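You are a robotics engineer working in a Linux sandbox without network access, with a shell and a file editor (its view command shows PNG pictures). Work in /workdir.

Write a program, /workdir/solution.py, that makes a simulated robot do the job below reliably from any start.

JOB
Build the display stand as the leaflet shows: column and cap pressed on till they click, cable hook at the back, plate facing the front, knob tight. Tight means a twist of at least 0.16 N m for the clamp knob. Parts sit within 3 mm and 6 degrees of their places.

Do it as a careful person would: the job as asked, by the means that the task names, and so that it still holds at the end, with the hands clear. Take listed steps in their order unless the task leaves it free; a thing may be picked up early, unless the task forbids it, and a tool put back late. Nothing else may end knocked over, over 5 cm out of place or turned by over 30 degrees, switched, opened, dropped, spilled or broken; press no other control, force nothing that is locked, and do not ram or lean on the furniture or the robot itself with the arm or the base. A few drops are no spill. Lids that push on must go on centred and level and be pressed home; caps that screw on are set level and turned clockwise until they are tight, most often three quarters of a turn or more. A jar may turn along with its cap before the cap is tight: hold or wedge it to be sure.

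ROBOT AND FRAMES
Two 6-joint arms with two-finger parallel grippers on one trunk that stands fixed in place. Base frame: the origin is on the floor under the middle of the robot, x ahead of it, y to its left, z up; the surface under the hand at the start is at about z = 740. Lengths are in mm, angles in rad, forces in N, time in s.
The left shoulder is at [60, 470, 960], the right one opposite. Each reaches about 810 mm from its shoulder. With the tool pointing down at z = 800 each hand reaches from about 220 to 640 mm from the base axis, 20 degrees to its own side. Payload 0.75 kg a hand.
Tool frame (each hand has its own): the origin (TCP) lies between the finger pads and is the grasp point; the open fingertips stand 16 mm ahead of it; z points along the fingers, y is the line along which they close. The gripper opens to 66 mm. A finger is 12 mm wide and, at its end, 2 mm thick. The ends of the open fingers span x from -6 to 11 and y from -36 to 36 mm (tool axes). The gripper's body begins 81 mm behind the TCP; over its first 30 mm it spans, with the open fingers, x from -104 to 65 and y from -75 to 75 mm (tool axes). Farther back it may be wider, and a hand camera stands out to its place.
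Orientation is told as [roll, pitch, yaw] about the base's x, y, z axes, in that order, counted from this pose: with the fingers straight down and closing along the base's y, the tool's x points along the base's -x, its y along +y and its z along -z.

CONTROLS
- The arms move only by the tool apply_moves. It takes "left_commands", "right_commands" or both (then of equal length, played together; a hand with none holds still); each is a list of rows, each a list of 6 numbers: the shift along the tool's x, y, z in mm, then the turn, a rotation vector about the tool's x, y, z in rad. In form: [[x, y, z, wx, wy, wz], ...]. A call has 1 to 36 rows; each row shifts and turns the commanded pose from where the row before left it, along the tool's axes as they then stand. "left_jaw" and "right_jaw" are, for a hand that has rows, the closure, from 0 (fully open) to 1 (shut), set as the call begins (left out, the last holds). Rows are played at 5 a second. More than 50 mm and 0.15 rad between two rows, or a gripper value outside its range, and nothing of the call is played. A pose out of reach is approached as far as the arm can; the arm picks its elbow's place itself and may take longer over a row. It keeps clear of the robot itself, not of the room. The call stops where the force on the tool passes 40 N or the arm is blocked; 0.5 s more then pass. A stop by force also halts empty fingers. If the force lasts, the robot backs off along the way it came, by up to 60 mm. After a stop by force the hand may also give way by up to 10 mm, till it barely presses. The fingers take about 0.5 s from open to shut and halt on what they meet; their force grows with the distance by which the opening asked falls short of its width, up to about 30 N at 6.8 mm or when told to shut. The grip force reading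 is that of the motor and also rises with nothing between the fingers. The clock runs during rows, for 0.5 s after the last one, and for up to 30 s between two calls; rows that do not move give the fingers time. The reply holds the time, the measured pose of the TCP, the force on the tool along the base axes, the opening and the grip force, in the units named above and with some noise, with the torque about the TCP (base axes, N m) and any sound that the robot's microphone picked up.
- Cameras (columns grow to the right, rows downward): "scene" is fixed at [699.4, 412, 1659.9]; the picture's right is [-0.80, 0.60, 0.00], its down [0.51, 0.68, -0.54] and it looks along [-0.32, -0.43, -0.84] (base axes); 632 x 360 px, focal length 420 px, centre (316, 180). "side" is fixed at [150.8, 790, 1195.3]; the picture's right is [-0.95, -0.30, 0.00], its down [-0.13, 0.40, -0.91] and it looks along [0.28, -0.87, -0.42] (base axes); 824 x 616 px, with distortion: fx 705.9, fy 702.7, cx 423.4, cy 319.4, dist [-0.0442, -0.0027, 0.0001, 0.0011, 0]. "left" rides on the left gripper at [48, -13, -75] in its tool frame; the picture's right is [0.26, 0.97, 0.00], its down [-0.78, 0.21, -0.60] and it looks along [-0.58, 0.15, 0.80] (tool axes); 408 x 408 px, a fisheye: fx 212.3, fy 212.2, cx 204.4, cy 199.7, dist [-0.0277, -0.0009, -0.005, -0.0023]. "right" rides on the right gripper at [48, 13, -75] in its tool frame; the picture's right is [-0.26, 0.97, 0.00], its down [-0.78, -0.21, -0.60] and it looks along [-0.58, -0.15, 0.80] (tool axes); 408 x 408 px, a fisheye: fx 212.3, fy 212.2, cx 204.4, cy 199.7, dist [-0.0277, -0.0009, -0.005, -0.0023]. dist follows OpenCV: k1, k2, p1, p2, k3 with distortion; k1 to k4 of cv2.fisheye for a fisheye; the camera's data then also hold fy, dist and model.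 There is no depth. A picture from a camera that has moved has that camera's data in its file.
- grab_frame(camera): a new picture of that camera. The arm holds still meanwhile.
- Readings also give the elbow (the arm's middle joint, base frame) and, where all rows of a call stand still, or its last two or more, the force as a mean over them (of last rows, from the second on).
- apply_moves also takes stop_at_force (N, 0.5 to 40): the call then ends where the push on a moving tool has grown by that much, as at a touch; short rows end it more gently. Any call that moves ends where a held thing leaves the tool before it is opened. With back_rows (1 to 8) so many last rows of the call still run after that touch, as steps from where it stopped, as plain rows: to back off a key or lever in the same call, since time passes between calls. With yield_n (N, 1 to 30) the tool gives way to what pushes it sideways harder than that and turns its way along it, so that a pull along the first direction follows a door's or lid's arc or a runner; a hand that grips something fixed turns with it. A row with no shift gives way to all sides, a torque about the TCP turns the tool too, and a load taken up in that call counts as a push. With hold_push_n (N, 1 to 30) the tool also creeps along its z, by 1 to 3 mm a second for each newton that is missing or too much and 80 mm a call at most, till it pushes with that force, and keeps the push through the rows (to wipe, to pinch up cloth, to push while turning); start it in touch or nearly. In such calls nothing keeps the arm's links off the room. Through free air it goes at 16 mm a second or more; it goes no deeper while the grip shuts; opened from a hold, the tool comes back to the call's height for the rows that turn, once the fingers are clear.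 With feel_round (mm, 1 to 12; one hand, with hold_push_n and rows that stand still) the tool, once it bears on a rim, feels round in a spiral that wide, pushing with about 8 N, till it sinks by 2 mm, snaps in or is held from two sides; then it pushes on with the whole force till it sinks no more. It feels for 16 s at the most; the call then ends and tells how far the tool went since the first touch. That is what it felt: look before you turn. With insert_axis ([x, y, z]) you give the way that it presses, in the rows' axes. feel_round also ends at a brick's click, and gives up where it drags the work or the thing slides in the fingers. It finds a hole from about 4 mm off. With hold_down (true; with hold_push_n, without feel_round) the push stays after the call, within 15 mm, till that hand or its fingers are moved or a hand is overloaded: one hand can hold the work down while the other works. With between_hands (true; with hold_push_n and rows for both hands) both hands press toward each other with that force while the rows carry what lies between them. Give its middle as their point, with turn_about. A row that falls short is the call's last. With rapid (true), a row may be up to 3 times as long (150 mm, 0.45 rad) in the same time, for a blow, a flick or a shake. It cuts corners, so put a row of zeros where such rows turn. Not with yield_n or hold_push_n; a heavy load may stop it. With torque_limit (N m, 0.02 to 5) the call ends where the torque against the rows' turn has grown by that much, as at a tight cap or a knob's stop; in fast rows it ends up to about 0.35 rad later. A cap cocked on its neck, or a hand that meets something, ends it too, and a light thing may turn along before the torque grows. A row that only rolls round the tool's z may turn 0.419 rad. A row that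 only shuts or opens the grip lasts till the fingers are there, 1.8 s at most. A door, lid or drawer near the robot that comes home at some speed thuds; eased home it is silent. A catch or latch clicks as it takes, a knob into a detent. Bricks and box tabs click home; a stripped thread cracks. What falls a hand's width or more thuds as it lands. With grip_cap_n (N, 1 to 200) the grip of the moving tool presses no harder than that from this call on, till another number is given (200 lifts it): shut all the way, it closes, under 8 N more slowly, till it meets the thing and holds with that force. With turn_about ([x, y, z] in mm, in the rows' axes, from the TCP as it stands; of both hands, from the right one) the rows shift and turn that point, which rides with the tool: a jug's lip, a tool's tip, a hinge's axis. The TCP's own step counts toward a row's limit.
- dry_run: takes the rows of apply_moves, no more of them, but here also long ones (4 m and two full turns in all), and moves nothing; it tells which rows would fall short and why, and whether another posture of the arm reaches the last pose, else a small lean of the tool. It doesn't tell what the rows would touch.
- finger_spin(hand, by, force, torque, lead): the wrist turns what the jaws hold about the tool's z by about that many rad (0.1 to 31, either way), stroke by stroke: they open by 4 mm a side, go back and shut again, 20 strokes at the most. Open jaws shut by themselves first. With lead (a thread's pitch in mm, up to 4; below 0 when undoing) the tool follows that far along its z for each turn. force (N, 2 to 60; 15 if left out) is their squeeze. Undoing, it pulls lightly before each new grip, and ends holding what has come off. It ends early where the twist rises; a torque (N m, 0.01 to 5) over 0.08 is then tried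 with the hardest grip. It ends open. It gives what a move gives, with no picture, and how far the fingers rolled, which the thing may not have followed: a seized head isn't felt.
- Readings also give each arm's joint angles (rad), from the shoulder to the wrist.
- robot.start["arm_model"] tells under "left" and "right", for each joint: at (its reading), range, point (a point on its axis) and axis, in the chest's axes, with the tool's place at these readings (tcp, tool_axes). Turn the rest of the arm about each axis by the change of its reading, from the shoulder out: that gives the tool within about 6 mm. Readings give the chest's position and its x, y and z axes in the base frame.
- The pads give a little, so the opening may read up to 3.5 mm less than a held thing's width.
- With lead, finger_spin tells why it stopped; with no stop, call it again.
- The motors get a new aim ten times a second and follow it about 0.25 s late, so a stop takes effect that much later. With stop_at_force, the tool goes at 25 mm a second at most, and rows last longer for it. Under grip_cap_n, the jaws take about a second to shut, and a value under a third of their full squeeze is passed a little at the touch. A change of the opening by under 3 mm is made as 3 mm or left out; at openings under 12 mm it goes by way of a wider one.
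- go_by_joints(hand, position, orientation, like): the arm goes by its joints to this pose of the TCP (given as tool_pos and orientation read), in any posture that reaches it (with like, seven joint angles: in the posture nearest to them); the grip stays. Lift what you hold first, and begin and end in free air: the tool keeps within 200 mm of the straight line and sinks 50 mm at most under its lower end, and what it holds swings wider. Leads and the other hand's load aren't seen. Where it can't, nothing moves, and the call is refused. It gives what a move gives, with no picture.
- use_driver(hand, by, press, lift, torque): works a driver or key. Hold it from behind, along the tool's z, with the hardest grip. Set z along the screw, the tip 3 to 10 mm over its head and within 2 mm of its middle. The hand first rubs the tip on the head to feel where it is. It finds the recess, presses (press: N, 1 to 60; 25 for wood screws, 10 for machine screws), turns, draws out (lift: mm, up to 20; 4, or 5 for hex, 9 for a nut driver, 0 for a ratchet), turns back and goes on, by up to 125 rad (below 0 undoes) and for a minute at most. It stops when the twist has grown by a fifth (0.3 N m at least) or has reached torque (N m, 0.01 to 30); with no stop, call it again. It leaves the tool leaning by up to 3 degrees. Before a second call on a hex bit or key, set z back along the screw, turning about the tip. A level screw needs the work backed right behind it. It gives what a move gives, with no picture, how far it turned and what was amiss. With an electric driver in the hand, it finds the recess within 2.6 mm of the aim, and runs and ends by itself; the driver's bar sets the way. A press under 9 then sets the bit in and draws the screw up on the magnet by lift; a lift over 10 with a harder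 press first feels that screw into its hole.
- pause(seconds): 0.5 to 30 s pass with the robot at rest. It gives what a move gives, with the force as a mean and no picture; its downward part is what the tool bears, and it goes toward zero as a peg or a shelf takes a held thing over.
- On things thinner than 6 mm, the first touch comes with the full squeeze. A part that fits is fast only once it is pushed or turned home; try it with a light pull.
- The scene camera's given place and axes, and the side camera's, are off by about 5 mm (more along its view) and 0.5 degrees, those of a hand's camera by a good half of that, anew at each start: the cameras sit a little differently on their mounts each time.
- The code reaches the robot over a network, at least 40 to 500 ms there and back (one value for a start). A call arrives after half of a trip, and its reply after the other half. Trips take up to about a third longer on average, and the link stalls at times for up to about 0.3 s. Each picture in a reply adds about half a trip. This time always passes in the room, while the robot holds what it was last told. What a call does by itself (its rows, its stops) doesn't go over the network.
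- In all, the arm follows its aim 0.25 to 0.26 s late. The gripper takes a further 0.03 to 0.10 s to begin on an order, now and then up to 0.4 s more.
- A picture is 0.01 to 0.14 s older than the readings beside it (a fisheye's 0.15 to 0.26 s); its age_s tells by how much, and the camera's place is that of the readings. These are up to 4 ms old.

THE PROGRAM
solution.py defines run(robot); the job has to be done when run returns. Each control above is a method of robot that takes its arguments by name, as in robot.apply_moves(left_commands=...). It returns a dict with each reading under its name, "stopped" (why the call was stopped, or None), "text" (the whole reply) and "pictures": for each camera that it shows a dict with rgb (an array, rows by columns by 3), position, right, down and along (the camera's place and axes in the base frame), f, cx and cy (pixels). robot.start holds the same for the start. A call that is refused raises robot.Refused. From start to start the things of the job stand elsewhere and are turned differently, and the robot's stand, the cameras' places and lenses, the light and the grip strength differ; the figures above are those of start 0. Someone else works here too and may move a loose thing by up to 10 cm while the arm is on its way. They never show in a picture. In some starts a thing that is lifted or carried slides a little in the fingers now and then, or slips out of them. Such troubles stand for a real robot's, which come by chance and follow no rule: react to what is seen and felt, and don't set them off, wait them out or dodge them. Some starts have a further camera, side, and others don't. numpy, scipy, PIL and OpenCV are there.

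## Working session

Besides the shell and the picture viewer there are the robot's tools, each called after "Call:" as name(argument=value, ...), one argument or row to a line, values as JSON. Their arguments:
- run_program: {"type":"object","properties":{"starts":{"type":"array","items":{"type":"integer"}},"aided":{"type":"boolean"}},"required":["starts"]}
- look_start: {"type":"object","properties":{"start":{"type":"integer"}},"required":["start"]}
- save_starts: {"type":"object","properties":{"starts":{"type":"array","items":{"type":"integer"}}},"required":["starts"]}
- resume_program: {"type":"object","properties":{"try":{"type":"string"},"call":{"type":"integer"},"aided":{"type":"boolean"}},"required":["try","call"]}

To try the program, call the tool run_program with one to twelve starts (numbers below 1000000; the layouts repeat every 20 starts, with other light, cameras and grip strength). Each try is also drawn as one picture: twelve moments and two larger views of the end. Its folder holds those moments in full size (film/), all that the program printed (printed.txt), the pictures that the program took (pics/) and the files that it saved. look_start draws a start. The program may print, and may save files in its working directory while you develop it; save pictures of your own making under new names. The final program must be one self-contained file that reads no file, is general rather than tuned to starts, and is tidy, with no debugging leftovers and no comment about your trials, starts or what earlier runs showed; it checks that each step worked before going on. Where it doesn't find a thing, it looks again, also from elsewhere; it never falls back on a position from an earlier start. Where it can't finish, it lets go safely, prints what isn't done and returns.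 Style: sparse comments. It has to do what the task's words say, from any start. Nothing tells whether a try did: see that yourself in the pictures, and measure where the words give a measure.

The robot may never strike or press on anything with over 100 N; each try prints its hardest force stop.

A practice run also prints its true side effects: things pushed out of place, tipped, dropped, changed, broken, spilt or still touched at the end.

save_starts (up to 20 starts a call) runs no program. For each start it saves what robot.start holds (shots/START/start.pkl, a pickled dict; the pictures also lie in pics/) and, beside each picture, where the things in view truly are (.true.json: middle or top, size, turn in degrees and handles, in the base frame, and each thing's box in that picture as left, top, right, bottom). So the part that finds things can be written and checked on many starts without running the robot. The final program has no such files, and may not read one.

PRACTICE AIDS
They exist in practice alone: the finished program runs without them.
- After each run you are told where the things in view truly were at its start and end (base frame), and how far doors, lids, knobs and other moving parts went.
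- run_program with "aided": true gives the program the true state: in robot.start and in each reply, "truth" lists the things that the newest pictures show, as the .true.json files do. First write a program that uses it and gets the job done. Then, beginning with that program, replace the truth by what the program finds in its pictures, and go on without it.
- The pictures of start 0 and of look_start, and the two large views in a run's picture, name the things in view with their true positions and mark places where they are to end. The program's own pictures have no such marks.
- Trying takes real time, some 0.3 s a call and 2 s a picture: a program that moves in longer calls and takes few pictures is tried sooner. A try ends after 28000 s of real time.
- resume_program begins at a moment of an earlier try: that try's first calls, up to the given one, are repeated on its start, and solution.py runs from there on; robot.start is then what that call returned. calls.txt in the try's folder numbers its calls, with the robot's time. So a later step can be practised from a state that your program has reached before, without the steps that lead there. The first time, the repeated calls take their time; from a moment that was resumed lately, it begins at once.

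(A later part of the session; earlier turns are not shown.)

Call:
run_program(
  starts=[2,16,19,14,13,7,3,5],
  aided=true,
)

```text
start 2: the program ran to its end; ended at 853 s after 370 calls; force stops 3, the hardest at 49 N; side effects: ms arm is still touched; picture: runs/025_start2/film.png
truly, at the start (base frame, mm): display stand foot middle [445.0, -140.0, 776.0], turned -90.0 degrees; column boot middle [535.0, 30.0, 758.0], turned -90.0 degrees; cable clip middle [283.0, -87.0, 752.0], turned 151.0 degrees; height spacer middle [392.0, 251.0, 757.0], turned -73.0 degrees; height spacer middle [293.0, 194.0, 762.0], turned 73.0 degrees; stand arm middle [383.0, -373.0, 787.0], turned 167.0 degrees; swivel washer middle [535.0, -425.0, 758.0], turned -90.0 degrees; mounting plate middle [512.0, -330.0, 799.0], turned -90.0 degrees; stand column middle [551.0, 108.0, 766.0], turned -6.0 degrees; clamp knob middle [455.0, -425.0, 756.0], turned -90.0 degrees; column cap middle [388.0, 56.0, 757.0], turned 100.0 degrees; cream parts board middle [445.0, -140.0, 774.0], turned -90.0 degrees; display stand leaflet middle [715.0, -140.0, 873.0], turned -90.0 degrees
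truly, at the end (base frame, mm): display stand foot middle [439.0, -109.0, 776.0], turned -72.0 degrees; column boot middle [491.0, -91.0, 772.0], turned -70.0 degrees; cable clip middle [504.0, -87.0, 789.0], turned -71.0 degrees; height spacer middle [492.0, -91.0, 848.0], turned 19.0 degrees; height spacer middle [492.0, -91.0, 813.0], turned -161.0 degrees; stand arm middle [385.0, -376.0, 828.0], turned 166.0 degrees; swivel washer middle [535.0, -425.0, 758.0], turned -90.0 degrees; mounting plate middle [513.0, -330.0, 799.0], turned -90.0 degrees; stand column middle [491.0, -91.0, 862.0], turned 109.0 degrees; clamp knob middle [455.0, -425.0, 756.0], turned -90.0 degrees; column cap middle [388.0, 56.0, 757.0], turned 100.0 degrees; cream parts board middle [445.0, -140.0, 774.0], turned -90.0 degrees; display stand leaflet middle [715.0, -140.0, 873.0], turned -90.0 degrees; orange cloth middle [654.0, 327.0, 766.0], its own corners [[540.0, 369.0, 741.0], [680.0, 343.0, 741.0], [796.0, 249.0, 741.0], [598.0, 368.0, 800.0]], 19% lying open
 short [ 0.  5. -4. -9.  3.  5.] side [ 0.3  1.  -1.  -1.  -1.   1. ] bias [-2. 11. -8. -9.  6. 10.] lag [4. 8. 5. 2. 2. 4.]
[352]     refit arm 0.72 moved [0.4 0.0 0.1 -0.1 0.0 -0.0]
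[353]         learn r short [ -5.  -5.   8. -11.  -1.   4.] side [-1.  1.  1. -1. -1.  1.] bias [ -6.   8.  -3. -14.   6.  11.] lag [4. 8. 5. 2. 2. 4.]
[354]     refit arm 0.68 moved [0.3 -0.6 -0.0 0.0 -0.0 0.1]
[355]         learn r short [ 1. -4.  5. -4.  2.  5.] side [-1. -1.  1. -1. -1. -1.] bias [ -5.   6.  -1. -15.   6.  13.] lag [4. 9. 6. 2. 2. 4.]
[355]     settle 2.0 in 1 calls [1.3 1.5 0.3 0.1 0.7 -0.1]
[356]    >> stopped in row 6 (right hand): the force on the tool passed its limit at 44 N (the readings are from after the stop); the commanded pose is now the measured one
[357]         learn r short [ -7.  20.   7.   4. -20.  -5.] side [-1.  1.  1. -1. -1.  1.] bias [-11.  17.   3. -14.  -1.  11.] lag [ 4. 10.  6.  2.  2.  4.]
[358]    >> stopped in row 3 (right hand): the force on the tool passed its limit at 45 N (the readings are from after the stop); the commanded pose is now the measured one
[359]    >> stopped in row 3 (right hand): the force on the tool passed its limit at 49 N (the readings are from after the stop); the commanded pose is now the measured one
[359]     settle 10.5 in 3 calls [1.5 2.4 -19.1 -1.0 0.2 -0.1]
Trouble: the fingers did not get round the arm.
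[361]     grip 52 -> 51.7
[361]     withdraw right
[362] == arm real 3178 sim 841
[362]   reach right arm at (370.7,-405.6,748.0 y76.6 t0.0) tilt 8 q [ 0.38  0.39  2.08 -0.14  0.71  2.33] true[383.0, -372.0, 787.0] y77 t0 mine[ 378. -377.  788.]
[363]         learn r short [ 14. -20.  -2.  17.   3. -14.] side [ 1.   1.   0.9  1.  -1.  -1. ] bias [ 2.  2.  3. -7.  0.  5.] lag [ 5. 10.  6.  2.  2.  4.]
[364]     refit arm 0.69 moved [-0.2 0.6 0.1 0.1 0.0 -0.2]
[365]         learn r short [ -2.  -4.  -3.  13.   2. -15.] side [ 1.   1.   1.   0.9 -1.   1. ] bias [ 1. -1.  1. -7.  1. -0.] lag [ 5. 10.  6.  2.  2.  4.]
[366]     refit arm 0.66 moved [0.1 -0.2 -0.0 -0.0 -0.0 0.1]
[366]     settle 2.2 in 0 calls [-1.8 0.1 1.6 -0.2 -0.5 0.2]
[367]     settle 0.9 in 0 calls [-0.4 0.5 0.9 -0.2 -0.3 -0.3]
[368]     grip 0 -> 25.4
[369]         learn r short [  1. -10.  -8.  10.   7.  -7.] side [ 0.1 -1.  -1.   1.   1.  -1. ] bias [ 1. -7. -4. -2.  5. -3.] lag [ 5. 11.  6.  2.  2.  4.]
[370]     refit arm 0.34 moved [0.1 1.9 0.4 0.0 0.4 -3.4]
Trouble: the arm is not where it was.
STOPPED: too many troubles

start 16: the program ran to its end; ended at 1153 s after 494 calls; force stops 0; side effects: none; picture: runs/025_start16/film.png
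truly, at the start (base frame, mm): display stand foot middle [451.0, -25.0, 776.0], turned 171.0 degrees; column boot middle [535.0, 130.0, 758.0], turned -90.0 degrees; cable clip middle [439.0, 130.0, 755.0], turned -90.0 degrees; height spacer middle [284.0, 261.0, 764.0], turned 54.0 degrees; height spacer middle [396.0, 219.0, 765.0], turned -74.0 degrees; stand arm middle [363.0, -250.0, 787.0], turned 172.0 degrees; swivel washer middle [535.0, -325.0, 758.0], turned -90.0 degrees; mounting plate middle [512.0, -230.0, 799.0], turned -90.0 degrees; stand column middle [540.0, 230.0, 848.0], turned -90.0 degrees; clamp knob middle [471.0, -342.0, 756.0], turned 149.0 degrees; column cap middle [345.0, 130.0, 757.0], turned -90.0 degrees; cream parts board middle [445.0, -40.0, 774.0], turned -90.0 degrees; display stand leaflet middle [715.0, -40.0, 873.0], turned -90.0 degrees
truly, at the end (base frame, mm): display stand foot middle [399.0, -59.0, 776.0], turned 145.0 degrees; column boot middle [368.0, -104.0, 772.0], turned -125.0 degrees; cable clip middle [360.0, -116.0, 789.0], turned 145.0 degrees; height spacer middle [368.0, -104.0, 813.0], turned 146.0 degrees; height spacer middle [368.0, -105.0, 848.0], turned -125.0 degrees; stand arm middle [385.0, -80.0, 905.0], turned 145.0 degrees; swivel washer middle [408.0, -46.0, 902.0], turned -5.0 degrees; mounting plate middle [418.0, -31.0, 916.0], turned 146.0 degrees; stand column middle [368.0, -104.0, 862.0], turned -125.0 degrees; clamp knob middle [409.0, -45.0, 939.0], turned -97.0 degrees; column cap middle [368.0, -104.0, 963.0], turned -126.0 degrees; cream parts board middle [445.0, -40.0, 774.0], turned -90.0 degrees; orange cloth middle [654.0, 427.0, 766.0], its own corners [[540.0, 469.0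, 741.0], [680.0, 443.0, 741.0], [796.0, 349.0, 741.0], [598.0, 468.0, 800.0]], 19% lying open
.  12. -14. -13.  19.  13.] lag [ 3. 12.  5.  3.  3.  4.]
[475]         learn r short [-20.   2.   2.   6. -17. -16.] side [ 1.   1.  -1.  -0.1  1.  -1. ] bias [ 5. -1.  9.  5. -2. 23.] lag [ 5. 12.  4.  3.  1.  5.]
[476]     refit foot 0.87 moved [0.1 0.0 0.1 -0.0 0.0 0.0]
[477]         learn r short [ -3. -19.  -0.   2.   2.  -5.] side [-1. -1.  1.  1. -1. -1.] bias [  3. -14.   9.   6.  -1.  21.] lag [ 5. 14.  4.  3.  1.  5.]
[478]     refit foot 0.90 moved [0.1 -0.3 -0.2 0.0 -0.0 0.1]
[479]         learn r short [ 1. -3. -6.  0.  5. -1.] side [-1. -1.  1.  1. -1. -1.] bias [  3. -16.   6.   6.   2.  21.] lag [ 5. 14.  4.  3.  1.  5.]
[480]         learn r short [ 1.  3.  4.  3. -3.  2.] side [ 1.  1. -1.  0.  1.  1.] bias [  4. -14.   7.   6.   0.  22.] lag [ 5. 14.  4.  3.  1.  5.]
[481]         learn r short [ 0.  3.  0.  3.  4. -2.] side [ 1. -1.  1.  0. -1.  1.] bias [  4. -13.   7.   6.   1.  21.] lag [ 5. 14.  4.  3.  1.  5.]
[481]     settle 1.4 in 2 calls [1.1 -0.0 -1.5 -0.0 0.6 0.1]
[482]     grip 0 -> 30.8
[483]    >> stopped in row 16 (right hand): the torque grew by the amount asked; the commanded pose is now the measured one
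[483]     roll 4.50 to -0.50 twist -0.18 w 30.8 stopped in row 16 (right hand): the torque grew by the amount asked; the commanded pose is now the measured one
[485]     roll 0.05 to -0.46 twist 0.37 w 30.8 None
[485]     twist_home True -0.46 twist 0.37
[487]     grip 45 -> 44.7
[487]     withdraw right
[488] == knob real 4820 sim 1126
[489]         learn r short [ -2.  18. -16.  -9.   6.  -4.] side [-1. -1.  1.  1. -1. -1.] bias [ 2.  3. -7.  1.  6. 18.] lag [ 5. 14.  4.  3.  1.  5.]
[490]     refit foot 0.89 moved [-0.3 0.3 0.2 0.0 0.0 -0.1]
[490]     seen on post knob 0.75 (70.0,0.1,66.9 y0.0 t0.4) true[409.0, -45.0, 939.0] y-187 t2 mine[405. -48. 940.]
[491]         learn r short [14.  7.  4. -6.  7. 15.] side [-1. -1.  1. -1.  1.  1.] bias [16. 10. -3. -3. 10. 27.] lag [ 5. 14.  4.  3.  1.  5.]
[492]         learn l short [-10.  -6.   5.   1. -16.  -1.] side [ 0.2  1.  -1.   0.5 -1.  -0.9] bias [ 18.   7. -10. -13.   8.  13.] lag [ 3. 12.  5.  3.  3.  4.]
[493]     refit foot 0.91 moved [0.4 0.3 -0.0 -0.0 -0.0 -0.1]
[493]     seen on post plate 0.73 (70.0,0.4,40.4 y0.4 t1.8) true[418.0, -31.0, 916.0] y56 t3 mine[414. -33. 917.]
The knob is on.
[494]         learn l short [-0.  5. -0. -7. 16. 13.] side [-1. -1.  1. -1.  1.  1.] bias [ 18.  11. -10. -18.  18.  22.] lag [ 3. 11.  5.  3.  3.  4.]
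[494] end real 4877

start 19: the program ran to its end; ended at 179 s after 82 calls; force stops 0; side effects: none; picture: runs/025_start19/film.png
truly, at the start (base frame, mm): display stand foot middle [535.0, -99.0, 776.0], turned -88.0 degrees; column boot middle [646.0, 58.0, 758.0], turned -171.0 degrees; cable clip middle [512.0, 49.0, 755.0], turned 81.0 degrees; height spacer middle [538.0, 290.0, 757.0], turned -99.0 degrees; height spacer middle [397.0, 206.0, 765.0], turned 105.0 degrees; stand arm middle [435.0, -319.0, 787.0], turned 177.0 degrees; swivel washer middle [635.0, -380.0, 758.0], turned -88.0 degrees; mounting plate middle [609.0, -286.0, 799.0], turned -88.0 degrees; stand column middle [619.0, 175.0, 848.0], turned -88.0 degrees; clamp knob middle [555.0, -383.0, 756.0], turned -88.0 degrees; column cap middle [428.0, 68.0, 757.0], turned -88.0 degrees; cream parts board middle [535.0, -99.0, 774.0], turned -88.0 degrees
truly, at the end (base frame, mm): display stand foot middle [467.0, -81.0, 776.0], turned -62.0 degrees; column boot middle [645.0, 58.0, 758.0], turned -171.0 degrees; cable clip middle [512.0, 49.0, 755.0], turned 81.0 degrees; height spacer middle [538.0, 290.0, 757.0], turned -99.0 degrees; height spacer middle [396.0, 206.0, 765.0], turned 105.0 degrees; stand arm middle [435.0, -319.0, 787.0], turned 177.0 degrees; swivel washer middle [635.0, -380.0, 758.0], turned -88.0 degrees; mounting plate middle [609.0, -286.0, 799.0], turned -88.0 degrees; stand column middle [516.0, -55.0, 862.0], turned -152.0 degrees; clamp knob middle [555.0, -383.0, 756.0], turned -88.0 degrees; column cap middle [428.0, 68.0, 757.0], turned -88.0 degrees; cream parts board middle [534.0, -99.0, 774.0], turned -88.0 degrees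; display stand leaflet middle [813.0, -88.0, 873.0], turned -90.0 degrees
.  -1.  -1.   1.  -0.5  1. ] bias [  1. -23.   4.  -7. -14.  -2.] lag [ 4. 10.  6.  3.  2.  3.]
[66]         learn l short [  2.  10. -14.  -2.   9.  10.] side [ 1.  1. -1. -1.  1.  1.] bias [  3. -19.  -2.  -8. -11.   1.] lag [ 4. 12.  7.  3.  2.  3.]
[66]     settle 2.6 in 3 calls [-1.2 0.4 -1.2 -0.5 0.3 0.5]
[67]     refit column 0.77 moved [-0.2 0.1 -0.1 0.0 0.2 -0.0]
[67]     refit foot 0.84 moved [0.1 -0.1 -0.0 0.0 0.0 -0.1]
[67]      on seat [0.8 -2.2 51.5 -0.8 -0.1 0.0]
[68]         learn l short [-3. -1. 10.  5.  1. -0.] side [-1.   1.  -1.   1.  -0.6 -1. ] bias [  1. -19.   2.  -7. -11.   1.] lag [ 4. 12.  7.  3.  2.  3.]
[69]         learn l short [  0. -12.  -2.   1.   6.  -1.] side [-1. -1.  1.  1. -1. -1.] bias [  1. -24.   1.  -6.  -9.   0.] lag [ 4. 13.  6.  3.  2.  3.]
[70]         learn l short [ -0.  -2.   7.   9. -11.   1.] side [ 1.  1. -1. -1.  1.  1.] bias [  1. -25.   4.  -4. -12.   0.] lag [ 4. 13.  6.  3.  2.  3.]
[70]     settle 2.4 in 3 calls [0.3 -0.3 -0.6 -0.4 0.4 0.7]
[72]     refit column 0.79 moved [0.2 -0.1 0.0 -0.0 -0.1 -0.0]
[72]      on seat [0.2 -0.3 34.3 -0.2 0.0 0.1]
[74]     exert 10 d [-0.3 -0.3  1.3] F [-0.7, 1.4, 11.1]
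[75]     exert 15 d [-0.2 -0.1  1.2] F [3.1, -4.0, 18.0]
[76]    >> heard: snap
[76]     exert 19 d [0.1 0.1 0.5] F [2.5, -1.6, 21.3]
[79]     grip 50 -> 49.6
[79]     withdraw left
[80] == column real 898 sim 176
[81]         learn l short [-1. 19. -9.  1. 11. -1.] side [ 0.4  1.  -1.  -1.   1.   1. ] bias [ 1. -8. -4. -4. -4.  0.] lag [ 4. 13.  6.  3.  2.  3.]
[82]     refit foot 0.90 moved [0.3 0.5 -0.0 -0.0 -0.0 -0.1]
[82]     seen on post column 0.65 (-0.0,-0.0,14.0 y-0.0 t0.0) true[516.0, -55.0, 862.0] y-242 t0 mine[517. -60. 862.]
The column is on.
[82] == boot real 910 sim 179
Trouble: neither hand can get at the boot.
[82] == boot real 910 sim 179
Trouble: neither hand can get at the boot.
[82] == boot real 911 sim 179
Trouble: neither hand can get at the boot.
[82] == boot real 911 sim 179
Trouble: neither hand can get at the boot.
[82] == boot real 912 sim 179
Trouble: neither hand can get at the boot.
[82] == boot real 912 sim 179
Trouble: neither hand can get at the boot.
[82] == boot real 913 sim 179
Trouble: neither hand can get at the boot.
[82] == boot real 914 sim 179
Trouble: neither hand can get at the boot.
[82] == boot real 914 sim 179
Trouble: neither hand can get at the boot.
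[82] == boot real 915 sim 179
Trouble: neither hand can get at the boot.
STOPPED: too many troubles

start 14: the program ran to its end; ended at 1088 s after 500 calls; force stops 0; side effects: none; picture: runs/025_start14/film.png
truly, at the start (base frame, mm): display stand foot middle [545.0, -40.0, 776.0], turned -90.0 degrees; column boot middle [630.0, 162.0, 758.0], turned 75.0 degrees; cable clip middle [395.0, 20.0, 755.0], turned 123.0 degrees; height spacer middle [547.0, 239.0, 765.0], turned 77.0 degrees; height spacer middle [449.0, 356.0, 757.0], turned 137.0 degrees; stand arm middle [459.0, -249.0, 787.0], turned -56.0 degrees; swivel washer middle [635.0, -325.0, 758.0], turned -90.0 degrees; mounting plate middle [612.0, -230.0, 799.0], turned -90.0 degrees; stand column middle [677.0, 296.0, 764.0], turned 72.0 degrees; clamp knob middle [555.0, -325.0, 756.0], turned -90.0 degrees; column cap middle [448.0, 160.0, 757.0], turned 167.0 degrees; cream parts board middle [545.0, -40.0, 774.0], turned -90.0 degrees
truly, at the end (base frame, mm): display stand foot middle [476.0, -114.0, 776.0], turned -150.0 degrees; column boot middle [504.0, -161.0, 772.0], turned 120.0 degrees; cable clip middle [511.0, -174.0, 789.0], turned -150.0 degrees; height spacer middle [504.0, -161.0, 848.0], turned 30.0 degrees; height spacer middle [504.0, -162.0, 813.0], turned 120.0 degrees; stand arm middle [489.0, -135.0, 905.0], turned -150.0 degrees; swivel washer middle [469.0, -100.0, 902.0], turned -123.0 degrees; mounting plate middle [464.0, -83.0, 916.0], turned -163.0 degrees; stand column middle [504.0, -161.0, 862.0], turned 120.0 degrees; clamp knob middle [468.0, -98.0, 946.0], turned -82.0 degrees; column cap middle [504.0, -161.0, 963.0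], turned 120.0 degrees; cream parts board middle [545.0, -40.0, 774.0], turned -90.0 degrees; display stand leaflet middle [816.0, -76.0, 873.0], turned -90.0 degrees
 lag [ 5. 11.  5.  3.  2.  4.]
[478]     anchor True
[479]         learn l short [ 2. -6.  8. -6. -4.  1.] side [-1.  -0.8  1.   1.   1.   1. ] bias [  2. -11.  20.  -3. -11.   2.] lag [ 5. 11.  6.  3.  2.  4.]
[480]     anchor True
[481]         learn l short [  1.   9. -14.   7.  11.  -1.] side [ 1. -1.  1. -1. -1. -1.] bias [ 2. -2.  8.  1. -4.  1.] lag [ 5. 11.  5.  3.  2.  4.]
[482]     anchor True
[483]         learn l short [-1.  6. -0.  1.  7.  4.] side [-1. -1.  1.  1. -1.  1.] bias [2. 3. 8. 2. 0. 4.] lag [ 5. 11.  5.  3.  2.  4.]
[484]     anchor True
[485]         learn r short [ -4. -16.  13.   8.  -8.  -4.] side [ 1.  1. -1. -1.  1. -1.] bias [-1.  1. -2.  1.  6. -3.] lag [ 6. 11.  5.  3.  1.  4.]
[486]     anchor True
[487]         learn r short [-1. -4.  0.  2.  4.  1.] side [-1. -1.  1.  1.  1.  1.] bias [-2. -2. -2.  2.  9. -2.] lag [ 6. 12.  5.  3.  1.  4.]
[488]     anchor True
[489]         learn r short [ 4.  3. -5. -8. -7.  1.] side [-1.  1. -1. -1. -1.  1.] bias [ 2.  1. -6. -2.  4. -2.] lag [ 6. 12.  5.  3.  1.  4.]
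[490]     anchor True
[491]         learn r short [  2.  -7.  -7. -10.  10.   6.] side [-1.  -0.6  1.   1.   1.   1. ] bias [  4.   1. -13.  -8.  10.   2.] lag [ 6. 12.  5.  3.  1.  4.]
[492]     anchor True
[493]         learn r short [-5.  7.  3.  1.  5. -1.] side [ 1. -1.  1. -1. -1. -1.] bias [ -1.   6. -10.  -8.  13.   1.] lag [ 6. 12.  5.  3.  1.  4.]
[494]     anchor True
[495]         learn r short [ 5. 12. -2. -1.  4.  7.] side [-1. -1.  1.  1. -1.  1.] bias [  3.  16. -12.  -8.  16.   5.] lag [ 6. 12.  5.  3.  1.  4.]
[496]     anchor True
[496]   find ['foot'] 12 views; missing []
[496] == knob real 4212 sim 1071
[497]         learn r short [ -5. -13.   3.   9. -12. -11.] side [ 1.  1. -1. -1. -1.  1.] bias [ -1.   5. -10.  -3.   8.  -1.] lag [ 5. 11.  5.  3.  1.  4.]
[498]     refit foot 0.83 moved [0.2 0.1 0.2 -0.1 0.1 -0.1]
[498]     seen on post knob 0.81 (70.3,-0.1,71.6 y-0.0 t0.5) true[468.0, -98.0, 946.0] y-172 t2 mine[468. -97. 945.]
Trouble: the right arm cannot reach that far.
[498] == knob real 4246 sim 1083
[499]         learn r short [-2. -4.  2.  1. -4. -1.] side [-1.  1. -1.  1.  1. -1.] bias [-3.  2. -8. -2.  5. -2.] lag [ 6. 11.  5.  3.  1.  4.]
[500]     refit foot 0.88 moved [0.1 0.0 -0.1 -0.1 -0.0 0.0]
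[500]     seen on post knob 0.86 (70.3,-0.2,71.6 y-0.0 t0.5) true[468.0, -98.0, 946.0] y-172 t2 mine[468. -97. 945.]
Trouble: the right arm cannot reach that far.
STOPPED: too many troubles

start 13: the program ran to its end; ended at 1961 s after 848 calls; force stops 7, the hardest at 44 N; side effects: none; picture: runs/025_start13/film.png
truly, at the start (base frame, mm): display stand foot middle [492.0, -61.0, 776.0], turned 86.0 degrees; column boot middle [640.0, 86.0, 758.0], turned 143.0 degrees; cable clip middle [533.0, 154.0, 755.0], turned -91.0 degrees; height spacer middle [519.0, 283.0, 764.0], turned 110.0 degrees; height spacer middle [446.0, 242.0, 765.0], turned -35.0 degrees; stand arm middle [441.0, -288.0, 787.0], turned 142.0 degrees; swivel washer middle [627.0, -327.0, 758.0], turned -88.0 degrees; mounting plate middle [602.0, -232.0, 799.0], turned -88.0 degrees; stand column middle [616.0, 228.0, 848.0], turned -88.0 degrees; clamp knob middle [547.0, -329.0, 756.0], turned -88.0 degrees; column cap middle [408.0, 123.0, 757.0], turned -170.0 degrees; cream parts board middle [529.0, -44.0, 774.0], turned -88.0 degrees
truly, at the end (base frame, mm): display stand foot middle [444.0, -93.0, 776.0], turned 105.0 degrees; column boot middle [391.0, -107.0, 772.0], turned 104.0 degrees; cable clip middle [378.0, -111.0, 789.0], turned 104.0 degrees; height spacer middle [391.0, -107.0, 813.0], turned -75.0 degrees; height spacer middle [390.0, -107.0, 848.0], turned -165.0 degrees; stand arm middle [420.0, -100.0, 905.0], turned 105.0 degrees; swivel washer middle [459.0, -90.0, 902.0], turned -70.0 degrees; mounting plate middle [476.0, -83.0, 916.0], turned 109.0 degrees; stand column middle [391.0, -107.0, 862.0], turned -165.0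 degrees; clamp knob middle [548.0, -329.0, 756.0], turned -88.0 degrees; column cap middle [391.0, -107.0, 963.0], turned 105.0 degrees
 25 d [-8.2  1.1  4.9] F [-2.7, -1.4, 22.9]
[823]     exert 28 d [-8.7  1.2  5.3] F [-3.1, -1.2, 25.1]
[824]     exert 31 d [-8.7  1.1  5.3] F [-4.3, -2.6, 27.3]
[825]     exert 34 d [-8.6  1.1  5.3] F [-3.6, -3.0, 33.5]
[826]     withdraw right
[827] == cap real 7066 sim 1918
[828]         learn r short [ 2. 20. -9. -1.  8.  3.] side [-1. -1.  1. -1. -1.  1.] bias [ 12.  40.  15. -24.  10.  19.] lag [ 6. 22.  8.  5.  1.  5.]
[829]     refit foot 0.83 moved [0.2 0.2 -0.0 -0.0 0.0 -0.0]
[829]     seen on post cap 0.76 (-0.3,-0.1,193.7 y0.1 t0.2) true[391.0, -107.0, 963.0] y15 t0 mine[ 398. -105.  965.]
[829]   press_with_tips cap
[829]   reach right cap at (397.6,-104.7,955.6 y14.8 t0.1) tilt 34 q [ 1.01  0.2   1.69 -0.62  0.87  0.98] true[391.0, -107.0, 963.0] y15 t0 mine[ 398. -105.  965.]
[830]         learn r short [-20.  20. -18.  20.   5. -20.] side [ 1. -1.  1. -1. -1.  1.] bias [ -6.  40.  -1. -12.  13.   8.] lag [ 5. 22.  8.  5.  1.  5.]
[831]     refit foot 0.93 moved [0.2 -0.2 0.1 0.0 0.0 -0.1]
[832]         learn r short [ -1.  20.   4.  20.  -1. -20.] side [-1.  1. -1.  1. -1. -1.] bias [-7. 40.  2. -3. 13. -1.] lag [ 5. 23.  7.  5.  1.  5.]
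[833]     refit foot 0.92 moved [-0.0 -0.1 -0.1 -0.0 -0.0 0.1]
[834]         learn r short [ -2.  20.   2.  20.  -1. -20.] side [-1.  1.  1.  1. -1. -1.] bias [-8. 40.  3.  3. 13. -7.] lag [ 5. 23.  7.  5.  1.  5.]
[835]         learn r short [  1.  20.   4.  20.   1. -10.] side [-1.  1.  1.  1. -1. -1.] bias [ -8.  40.   5.   9.  13. -10.] lag [ 5. 23.  8.  5.  1.  5.]
[836]         learn r short [ 0. 20.  4. 13. -0. -8.] side [ 1.  1.  1.  1.  1. -1.] bias [ -7.  40.   6.  12.  13. -12.] lag [ 5. 23.  8.  5.  1.  5.]
[836]     settle 10.2 in 3 calls [-11.5 -2.3 -16.2 -0.9 -2.2 0.9]
[838]     exert 10 d [-0.7 -4.8 12.7] F [-0.8, -0.4, 0.9]
[839]     exert 15 d [-2.  -5.9  6.3] F [-0.6, 0.6, 6.3]
[840]     exert 19 d [-1.9 -6.   6.1] F [-0.9, 0.0, 12.2]
[841]     exert 22 d [-2.8 -5.2  6.1] F [-2.5, -2.2, 14.8]
[842]     exert 25 d [-3.2 -4.9  6. ] F [-4.0, -1.9, 19.5]
[843]     exert 28 d [-5.3 -3.3  5.6] F [-5.9, -4.0, 24.8]
[844]     exert 31 d [-5.4 -3.3  5.7] F [-6.0, -6.2, 27.0]
[845]     exert 34 d [-5.2 -3.3  5.7] F [-6.6, -6.5, 29.7]
[846]     withdraw right
Giving up: it did not work after many tries. Not done: cap, knob.
[848]         learn r short [ 20.  20. -18. -20.  20.  20.] side [-1. -1.  1.  1.  1. -1.] bias [ 11.  40. -10.   0.  27.  -0.] lag [ 5. 22.  8.  5.  1.  5.]
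[848] end real 7200

start 7: the program ran to its end; ended at 1255 s after 514 calls; force stops 1, the hardest at 41 N; side effects: none; picture: runs/025_start7/film.png
truly, at the start (base frame, mm): display stand foot middle [495.0, -140.0, 776.0], turned -90.0 degrees; column boot middle [585.0, 30.0, 758.0], turned -90.0 degrees; cable clip middle [476.0, 51.0, 755.0], turned -166.0 degrees; height spacer middle [331.0, 172.0, 763.0], turned 121.0 degrees; height spacer middle [473.0, 207.0, 761.0], turned 9.0 degrees; stand arm middle [378.0, -379.0, 787.0], turned 103.0 degrees; swivel washer middle [585.0, -425.0, 758.0], turned -90.0 degrees; mounting plate middle [562.0, -330.0, 799.0], turned -90.0 degrees; stand column middle [590.0, 130.0, 848.0], turned -90.0 degrees; clamp knob middle [517.0, -413.0, 756.0], turned -179.0 degrees; column cap middle [402.0, 14.0, 757.0], turned 25.0 degrees; cream parts board middle [495.0, -140.0, 774.0], turned -90.0 degrees
truly, at the end (base frame, mm): display stand foot middle [447.0, -86.0, 776.0], turned -58.0 degrees; column boot middle [494.0, -57.0, 772.0], turned -147.0 degrees; cable clip middle [506.0, -50.0, 789.0], turned -57.0 degrees; height spacer middle [494.0, -57.0, 813.0], turned -147.0 degrees; height spacer middle [494.0, -57.0, 848.0], turned -147.0 degrees; stand arm middle [469.0, -73.0, 905.0], turned -58.0 degrees; swivel washer middle [435.0, -95.0, 902.0], turned -64.0 degrees; mounting plate middle [419.0, -104.0, 916.0], turned -60.0 degrees; stand column middle [494.0, -57.0, 862.0], turned -148.0 degrees; clamp knob middle [433.0, -96.0, 939.0], turned -158.0 degrees; column cap middle [494.0, -57.0, 963.0], turned 32.0 degrees; cream parts board middle [495.0, -140.0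, 774.0], turned -90.0 degrees
7 w 39.6 None
[487]     settle 1.1 in 0 calls [0.2 0.2 -2.1 0.1 -0.0 1.0]
[488]     grip 0 -> 30.6
[489]     roll 4.50 to 2.10 twist 0.07 w 30.3 None
[490]     grip 40 -> 40.5
[491]     roll -4.50 to -2.38 twist -0.03 w 40.5 None
[492]         learn r short [ 0.  3. -1.  2. -5. -3.] side [-0.5  1.   1.  -1.  -1.  -1. ] bias [ 0. -6.  2.  1.  1.  1.] lag [ 4. 13.  9.  3.  2.  5.]
[492]     settle 1.5 in 1 calls [-0.5 1.1 -1.5 -0.2 -0.0 0.2]
[493]     grip 0 -> 30.9
[494]     roll 4.50 to 2.09 twist 0.1 w 30.9 None
[495]     grip 40 -> 39.9
[496]     roll -4.49 to -2.37 twist -0.07 w 39.9 None
[497]         learn r short [ 0.  4. -4. -1.  2. -3.] side [-1.  1.  1.  1. -1. -1.] bias [ 0. -5.  1.  1.  2.  0.] lag [ 4. 14.  9.  3.  2.  5.]
[497]     settle 0.5 in 1 calls [-0.3 0.2 -0.8 0.1 0.0 0.2]
[498]     grip 0 -> 29.1
[499]     roll 4.50 to 2.09 twist 0.08 w 28.8 None
[500]     grip 40 -> 39.9
[501]     roll -4.49 to -2.38 twist -0.04 w 39.9 None
[502]         learn r short [ 2. -2.  1. -1. -4. -4.] side [ 1.   1.   1.  -0.4 -1.  -1. ] bias [ 1. -6.  1.  1.  1. -0.] lag [ 4. 13.  9.  3.  2.  5.]
[502]     settle 1.2 in 1 calls [0.1 1.1 0.8 -0.2 -0.3 0.4]
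[503]     grip 0 -> 30.0
[504]    >> stopped in row 15 (right hand): the torque grew by the amount asked; the commanded pose is now the measured one
[504]     roll 4.50 to -0.66 twist -0.12 w 29.7 stopped in row 15 (right hand): the torque grew by the amount asked; the commanded pose is now the measured one
[506]     roll 0.05 to -0.63 twist 0.35 w 29.7 None
[506]     twist_home True -0.63 twist 0.35
[508]     grip 44 -> 43.8
[508]     withdraw right
[509] == knob real 4992 sim 1234
[510]         learn r short [-1.  5. -6. -5.  3. 11.] side [-1. -1.  1.  1. -1. -1.] bias [ 0. -1. -5. -2.  3.  6.] lag [ 4. 13.  9.  3.  2.  5.]
[511]     refit foot 0.87 moved [0.2 0.0 -0.0 0.0 -0.0 0.1]
[511]     seen on post knob 0.82 (70.2,0.1,65.4 y0.0 t0.6) true[433.0, -96.0, 939.0] y-248 t2 mine[433. -92. 939.]
[512]         learn r short [ 4.  6. -3. -7. -5. 14.] side [-1.  -1.   1.  -0.9 -1.  -1. ] bias [ 4.  4. -7. -2. -0. 14.] lag [ 4. 13.  9.  3.  2.  5.]
[513]     refit foot 0.88 moved [-0.8 -0.2 -0.0 0.0 -0.0 -0.0]
[513]     seen on post plate 0.73 (69.9,0.4,40.2 y-2.3 t2.1) true[419.0, -104.0, 916.0] y-150 t3 mine[ 419. -101.  917.]
The knob is on.
[514]         learn r short [10. 12. -3. -7. 11. 11.] side [-1. -1.  1. -1.  1.  1.] bias [13. 14. -9. -7.  7. 20.] lag [ 4. 13.  9.  3.  2.  5.]
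[514] end real 5039

start 3: the program ran to its end; ended at 713 s after 296 calls; force stops 2, the hardest at 43 N; side effects: none; picture: runs/025_start3/film.png
truly, at the start (base frame, mm): display stand foot middle [413.0, -63.0, 776.0], turned -171.0 degrees; column boot middle [540.0, 102.0, 758.0], turned 171.0 degrees; cable clip middle [437.0, 148.0, 755.0], turned -81.0 degrees; height spacer middle [289.0, 279.0, 763.0], turned -97.0 degrees; height spacer middle [431.0, 270.0, 765.0], turned 49.0 degrees; stand arm middle [378.0, -419.0, 779.0], turned 86.0 degrees; swivel washer middle [535.0, -325.0, 758.0], turned -90.0 degrees; mounting plate middle [512.0, -230.0, 799.0], turned -90.0 degrees; stand column middle [526.0, 247.0, 766.0], turned 155.0 degrees; clamp knob middle [447.0, -293.0, 756.0], turned 14.0 degrees; column cap middle [332.0, 137.0, 757.0], turned -19.0 degrees; cream parts board middle [445.0, -40.0, 774.0], turned -90.0 degrees; display stand leaflet middle [719.0, -49.0, 873.0], turned -90.0 degrees
truly, at the end (base frame, mm): 
[275]         learn r short [  1.  -1.  -2.  14.   6. -15.] side [-1.  1. -1. -1. -1.  1.] bias [  1.   0.  -7.  21.  14. -15.] lag [ 5. 10.  8.  2.  2.  3.]
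[276]     refit washer 0.35 moved [0.1 0.3 -0.6 0.0 0.0 -0.0]
Trouble: the washer is not where it was.
[278]     grip 52 -> 52.0
[278]     withdraw right
[279]   find_again washer
[280]         learn r short [ -2.  -2.   3. -17.  -7.  16.] side [ 1.  1. -1.  1.  1. -1.] bias [-1. -1. -5. 11. 10. -6.] lag [ 5. 10.  8.  2.  2.  3.]
[281]     refit washer 0.38 moved [-0.4 -8.9 0.7 7.6 -0.4 0.0]
[281] == washer real 2964 sim 680
[281]   reach right washer at (303.2,-48.8,762.1 y95.7 t88.9) tilt 24 q [ 1.21  0.73  1.54 -0.54  0.93  1.26] true[186.0, 96.0, 48.0] y-268 t180 mine[301. -49. 762.]
[282]         learn r short [ 1.  2.  0. -6. -1.  7.] side [ 1.  1. -1. -1.  1.  1.] bias [ 0.  1. -5.  8.  9. -1.] lag [ 5. 10.  8.  2.  2.  3.]
[283]     refit washer 0.41 moved [-0.6 4.6 -0.8 -4.4 -0.2 0.0]
[284]         learn r short [ 1. -3.  5. -4. -7.  4.] side [-1.  1. -1. -1. -1.  1.] bias [ 1. -1. -2.  6.  5.  0.] lag [ 5. 10.  8.  2.  2.  3.]
[285]     refit washer 0.36 moved [0.1 0.6 0.6 0.2 -0.0 0.0]
[285]     settle 1.1 in 0 calls [-0.6 -0.9 0.3 0.3 0.2 0.2]
[287]         learn r short [-8.  6. -1. -2. -8. -2.] side [-1.  1. -1. -1. -1. -1.] bias [-4.  2. -3.  5.  2. -0.] lag [ 5. 11.  8.  2.  2.  3.]
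[288]         learn r short [-7.  5.  1. -4. -8.  3.] side [-1.  1. -1. -1. -1. -1.] bias [-8.  4. -2.  4. -0.  0.] lag [ 6. 11.  8.  2.  2.  3.]
[289]         learn r short [-6.  5.  0. -5. -7.  2.] side [-1.   1.  -0.3 -1.  -1.  -1. ] bias [-11.   6.  -2.   3.  -2.   1.] lag [ 6. 11.  8.  2.  2.  3.]
[289]     settle 3.6 in 3 calls [1.5 1.1 -3.7 -0.0 0.3 -0.6]
[290]     grip 0 -> 0.0
Trouble: the fingers did not shut on the washer.
[292]     grip 14 -> 13.8
[292]     withdraw right
[293] == washer real 3072 sim 701
[293]   reach left washer at (302.4,-43.8,760.6 y97.0 t90.0) tilt 25 q [ 1.27  0.83  1.33 -0.51  0.76  1.78] true[186.0, 96.0, 48.0] y-268 t180 mine[300. -44. 761.]
[294]         learn r short [ 20.  -3.  -7. -19.  15.  12.] side [-1. -1.  1.  1.  1. -1.] bias [ 8.  3. -8. -7.  8.  8.] lag [ 6. 11.  8.  2.  2.  3.]
[295]         learn l short [-12. -20.  20.  20. -10. -14.] side [ 1.  1. -1. -1. -1.  1.] bias [-1.  0. -4.  6.  6. -4.] lag [ 4. 12.  6.  3.  3.  3.]
[296]     refit washer 0.35 moved [0.0 -0.1 -0.4 -0.2 0.0 -0.0]
Trouble: the washer is not where it was.
STOPPED: too many troubles

start 5: the program ran to its end; ended at 936 s after 380 calls; force stops 0; side effects: none; picture: runs/025_start5/film.png
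truly, at the start (base frame, mm): display stand foot middle [477.0, -10.0, 776.0], turned 116.0 degrees; column boot middle [300.0, -64.0, 758.0], turned 93.0 degrees; cable clip middle [296.0, 25.0, 756.0], turned -25.0 degrees; height spacer middle [432.0, 288.0, 765.0], turned -109.0 degrees; height spacer middle [342.0, 289.0, 765.0], turned -34.0 degrees; stand arm middle [351.0, -361.0, 786.0], turned -124.0 degrees; swivel washer middle [528.0, -315.0, 758.0], turned -91.0 degrees; mounting plate middle [507.0, -219.0, 799.0], turned -91.0 degrees; stand column middle [556.0, 210.0, 766.0], turned 4.0 degrees; clamp knob middle [448.0, -313.0, 756.0], turned -91.0 degrees; column cap middle [355.0, 167.0, 757.0], turned -133.0 degrees; cream parts board middle [443.0, -28.0, 774.0], turned -91.0 degrees; display stand leaflet middle [715.0, -40.0, 873.0], turned -90.0 degrees
truly, at the end (base frame, mm): display stand foot middle [401.0, -62.0, 776.0], turned 121.0 degrees; column boot middle [354.0, -91.0, 772.0], turned 31.0 degrees; cable clip middle [342.0, -98.0, 789.0], turned 121.0 degrees; height spacer middle [354.0, -91.0, 813.0], turned -59.0 degrees; height spacer middle [354.0, -92.0, 848.0], turned 31.0 degrees; stand arm middle [380.0, -76.0, 905.0], turned 121.0 degrees; swivel washer middle [414.0, -55.0, 902.0], turned -72.0 degrees; mounting plate middle [429.0, -43.0, 916.0], turned 129.0 degrees; stand column middle [354.0, -91.0, 862.0], turned 31.0 degrees; clamp knob middle [416.0, -54.0, 946.0], turned -50.0 degrees; column cap middle [354.0, -91.0, 963.0], turned -58.0 degrees; cream parts board middle [443.0, -28.0, 774.0], turned -91.0 degrees; display stand leaflet middle [715.0, -40.0, 873.0], turned -90.0 degrees
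chor True
[359]         learn l short [  6.  -7.   3. -15.   3.   9.] side [-1.  -0.6  0.4  1.   1.   1. ] bias [ 11.   6. -24. -23.  21.   7.] lag [ 5. 12.  8.  3.  2.  4.]
[360]     anchor True
[361]         learn l short [-4.  0.  8.  4.  1.  0.] side [ 1. -1.  1. -1. -1. -1.] bias [  8.   6. -17. -21.  22.   7.] lag [ 5. 12.  8.  3.  2.  4.]
[362]     anchor True
[363]         learn l short [ 5. 11. -8. -1.  8. 10.] side [-1. -1.  1.  1. -1.  1.] bias [ 12.  15. -23. -21.  27.  13.] lag [ 5. 12.  8.  3.  2.  4.]
[364]     anchor True
[365]         learn r short [-4. -7. -2.  5.  3. -7.] side [ 1.   1.  -1.  -0.8  1.  -1. ] bias [  2.  -9.  -6. -11.   7.  11.] lag [ 4. 11.  8.  3.  2.  4.]
[366]     anchor True
[367]         learn r short [-4. -7.  5.  5. -4. -2.] side [-1. -1.  1.  1.  1.  1.] bias [ -2. -15.  -1.  -7.   5.  10.] lag [ 4. 11.  8.  3.  2.  4.]
[368]     anchor True
[369]         learn r short [  5.  -7.  13.  -6. -11.   1.] side [-1.  1. -1. -1. -1.  1.] bias [  2. -21.   9. -11.  -3.  10.] lag [ 4. 11.  8.  3.  2.  4.]
[370]     anchor True
[371]         learn r short [-0. -6. -8. -2.  2.  2.] side [-1. -1.  1.  1.  1.  1.] bias [  2. -26.   3. -12.  -1.  11.] lag [ 4. 11.  8.  3.  2.  4.]
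[372]     anchor True
[373]         learn r short [ 4. 13. -5.  1.  9.  2.] side [ 1. -1.  1. -1. -1. -1.] bias [  6. -14.  -1. -12.   4.  12.] lag [ 4. 11.  8.  3.  2.  4.]
[374]     anchor True
[375]         learn r short [ 4.  9. -5. -1.  5. 12.] side [-1. -1.  1.  1. -1.  1.] bias [ 10.  -7.  -5. -12.   7.  19.] lag [ 4. 11.  8.  3.  2.  4.]
[376]     anchor True
[376]   find ['foot'] 12 views; missing []
[376] == knob real 3672 sim 917
[377]         learn r short [-10.  -2.  -0.   3.  -8.  -9.] side [ 1.   1.  -1.  -0.6 -1.  -1. ] bias [  1.  -8.  -5. -12.   2.  13.] lag [ 4. 11.  8.  3.  2.  4.]
[378]     refit foot 0.87 moved [0.0 0.3 0.1 -0.1 -0.0 -0.0]
[378]     seen on post knob 0.76 (69.8,-0.0,75.8 y-0.0 t0.4) true[416.0, -54.0, 946.0] y-140 t2 mine[414. -54. 949.]
Trouble: the right arm cannot reach that far.
[378] == knob real 3703 sim 930
[379]         learn r short [-1. -3. -0. -1. -4. -5.] side [-1.  1. -1.  1.  1. -1.] bias [  0. -11.  -5. -13.  -1.  11.] lag [ 4. 11.  8.  3.  2.  4.]
[380]     refit foot 0.88 moved [0.2 -0.1 -0.0 -0.0 -0.0 -0.0]
[380]     seen on post knob 0.75 (70.0,-0.2,75.7 y-0.0 t0.3) true[416.0, -54.0, 946.0] y-140 t2 mine[415. -54. 948.]
Trouble: the right arm cannot reach that far.
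STOPPED: too many troubles
```

```bash
cd /workdir; for s in 2 16 19 14 13 7 3 5; do echo "--- $s"; grep -n -E "Trouble|is on\.|stopped in|heard: [^s]|Giving|STOPPED" runs/025_start$s/printed.txt | grep -v "torque grew" | cut -c1-130 | uniq -f1 | head -50; done
```

```text
--- 2
78:Trouble: the fingers did not get round the column.
125:The column is on.
187:[132]    >> stopped in row 2 (left hand): it sank and bears again, or is held from two sides; the commanded pose is now the me
196:The boot is on.
242:[170]    >> stopped in row 2 (right hand): it sank and bears again, or is held from two sides; the commanded pose is now the m
251:The clip is on.
262:[185]    >> stopped in row 8 (left hand): the held thing left the tool; the commanded pose is now the measured one
263:Trouble: the spacer slipped out of the fingers.
286:Trouble: the fingers did not shut on the spacer.
293:The spacer is on.
335:Trouble: the fingers did not shut on the spacer.
348:Trouble: the spacer is not on its post.
370:Trouble: the fingers did not shut on the spacer.
382:Trouble: the foot is not where it was.
425:Trouble: the spacer is not on its post.
490:The spacer is on.
499:[356]    >> stopped in row 6 (right hand): the force on the tool passed its limit at 44 N (the readings are from after the sto
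501:[358]    >> stopped in row 3 (right hand): the force on the tool passed its limit at 45 N (the readings are from after the sto
502:[359]    >> stopped in row 3 (right hand): the force on the tool passed its limit at 49 N (the readings are from after the sto
504:Trouble: the fingers did not get round the arm.
518:Trouble: the arm is not where it was.
519:STOPPED: too many troubles
--- 16
110:The column is on.
150:The boot is on.
204:The clip is on.
235:[162]    >> stopped in row 2 (left hand): it sank and bears again, or is held from two sides; the commanded pose is now the me
244:The spacer is on.
310:The arm is on.
351:The washer is on.
384:The plate is on.
421:The cap is on.
547:Trouble: the plate has shifted.
551:Trouble: the foot is not where it was.
667:The knob is on.
--- 19
114:The column is on.
116:Trouble: neither hand can get at the boot.
135:STOPPED: too many troubles
--- 14
214:The column is on.
267:The boot is on.
295:[225]    >> heard: thud
302:The clip is on.
364:The spacer is on.
457:The arm is on.
489:[356]    >> stopped in row 2 (right hand): it sank and bears again, or is held from two sides; the commanded pose is now the m
498:The washer is on.
531:The plate is on.
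591:The cap is on.
618:[448]    >> stopped in row 2 (right hand): it sank and bears again, or is held from two sides; the commanded pose is now the m
627:Trouble: the right arm cannot reach that far.
658:Trouble: the left arm cannot reach that far.
662:Trouble: the foot is not where it was.
696:Trouble: the right arm cannot reach that far.
702:STOPPED: too many troubles
--- 13
128:The column is on.
160:The boot is on.
225:The clip is on.
258:The spacer is on.
313:Trouble: the arm is not where it was.
333:The arm is on.
363:Trouble: the washer has swung round in the fingers.
381:The washer is on.
429:[295]    >> stopped in row 2 (right hand): it sank and bears again, or is held from two sides; the commanded pose is now the m
434:Trouble: the plate has swung round in the fingers.
484:The plate is on.
527:Trouble: the cap is not on its post.
533:Trouble: the foot is not where it was.
578:[403]    >> stopped in row 2 (right hand): the force on the tool passed its limit at 42 N (the readings are from after the sto
598:[419]    >> stopped in row 2 (right hand): the force on the tool passed its limit at 41 N (the readings are from after the sto
636:[449]    >> stopped in row 2 (right hand): the force on the tool passed its limit at 40 N (the readings are from after the sto
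655:[464]    >> stopped in row 2 (left hand): the force on the tool passed its limit at 40 N (the readings are from after the stop
676:[481]    >> stopped in row 2 (right hand): the force on the tool passed its limit at 44 N (the readings are from after the sto
754:Trouble: the cap has shifted.
758:Trouble: the foot is not where it was.
898:[669]    >> stopped in row 2 (left hand): the force on the tool passed its limit at 40 N (the readings are from after the stop
1002:Trouble: the cap has shifted.
1006:Trouble: the foot is not where it was.
1107:Giving up: it did not work after many tries. Not done: cap, knob.
--- 7
118:The column is on.
161:The boot is on.
213:The clip is on.
225:[162]    >> stopped in row 7 (left hand): the held thing left the tool; the commanded pose is now the measured one
226:Trouble: the spacer slipped out of the fingers.
240:Trouble: the spacer is not on its post.
296:[210]    >> stopped in row 2 (left hand): it sank and bears again, or is held from two sides; the commanded pose is now the me
319:The spacer is on.
392:The arm is on.
430:The washer is on.
464:[321]    >> stopped in row 2 (right hand): it sank and bears again, or is held from two sides; the commanded pose is now the m
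474:The plate is on.
529:[374]    >> stopped in row 2 (right hand): the force on the tool passed its limit at 41 N (the readings are from after the sto
543:Trouble: the foot is not where it was.
552:Trouble: the foot cannot be looked at.
556:Trouble: the foot is not where it was.
608:The cap is on.
634:[448]    >> stopped in row 2 (right hand): it sank and bears again, or is held from two sides; the commanded pose is now the m
714:The knob is on.
--- 3
57:Trouble: the column is not where it was.
95:The column is on.
125:The boot is on.
159:The clip is on.
185:[126]    >> stopped in row 2 (left hand): it sank and bears again, or is held from two sides; the commanded pose is now the me
194:The spacer is on.
271:[185]    >> stopped in row 2 (right hand): the force on the tool passed its limit at 41 N (the readings are from after the sto
279:The arm is on.
311:[210]    >> heard: thud
312:Trouble: the washer slipped out of the fingers.
313:[211]    >> heard: thud
329:Trouble: the washer is not on its post.
362:Trouble: the washer is not where it was.
385:[263]    >> stopped in row 3 (right hand): the force on the tool passed its limit at 43 N (the readings are from after the sto
387:Trouble: the fingers did not get round the washer.
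395:Trouble: the washer is not where it was.
424:Trouble: the fingers did not shut on the washer.
432:Trouble: the washer is not where it was.
433:STOPPED: too many troubles
--- 5
149:The column is on.
181:The boot is on.
230:The clip is on.
266:The spacer is on.
334:The arm is on.
366:The washer is on.
396:The plate is on.
424:[300]    >> stopped in row 2 (left hand): it sank and bears again, or is held from two sides; the commanded pose is now the me
436:The cap is on.
469:Trouble: the right arm cannot reach that far.
500:Trouble: the left arm cannot reach that far.
507:Trouble: the foot is not where it was.
541:Trouble: the right arm cannot reach that far.
547:STOPPED: too many troubles
```

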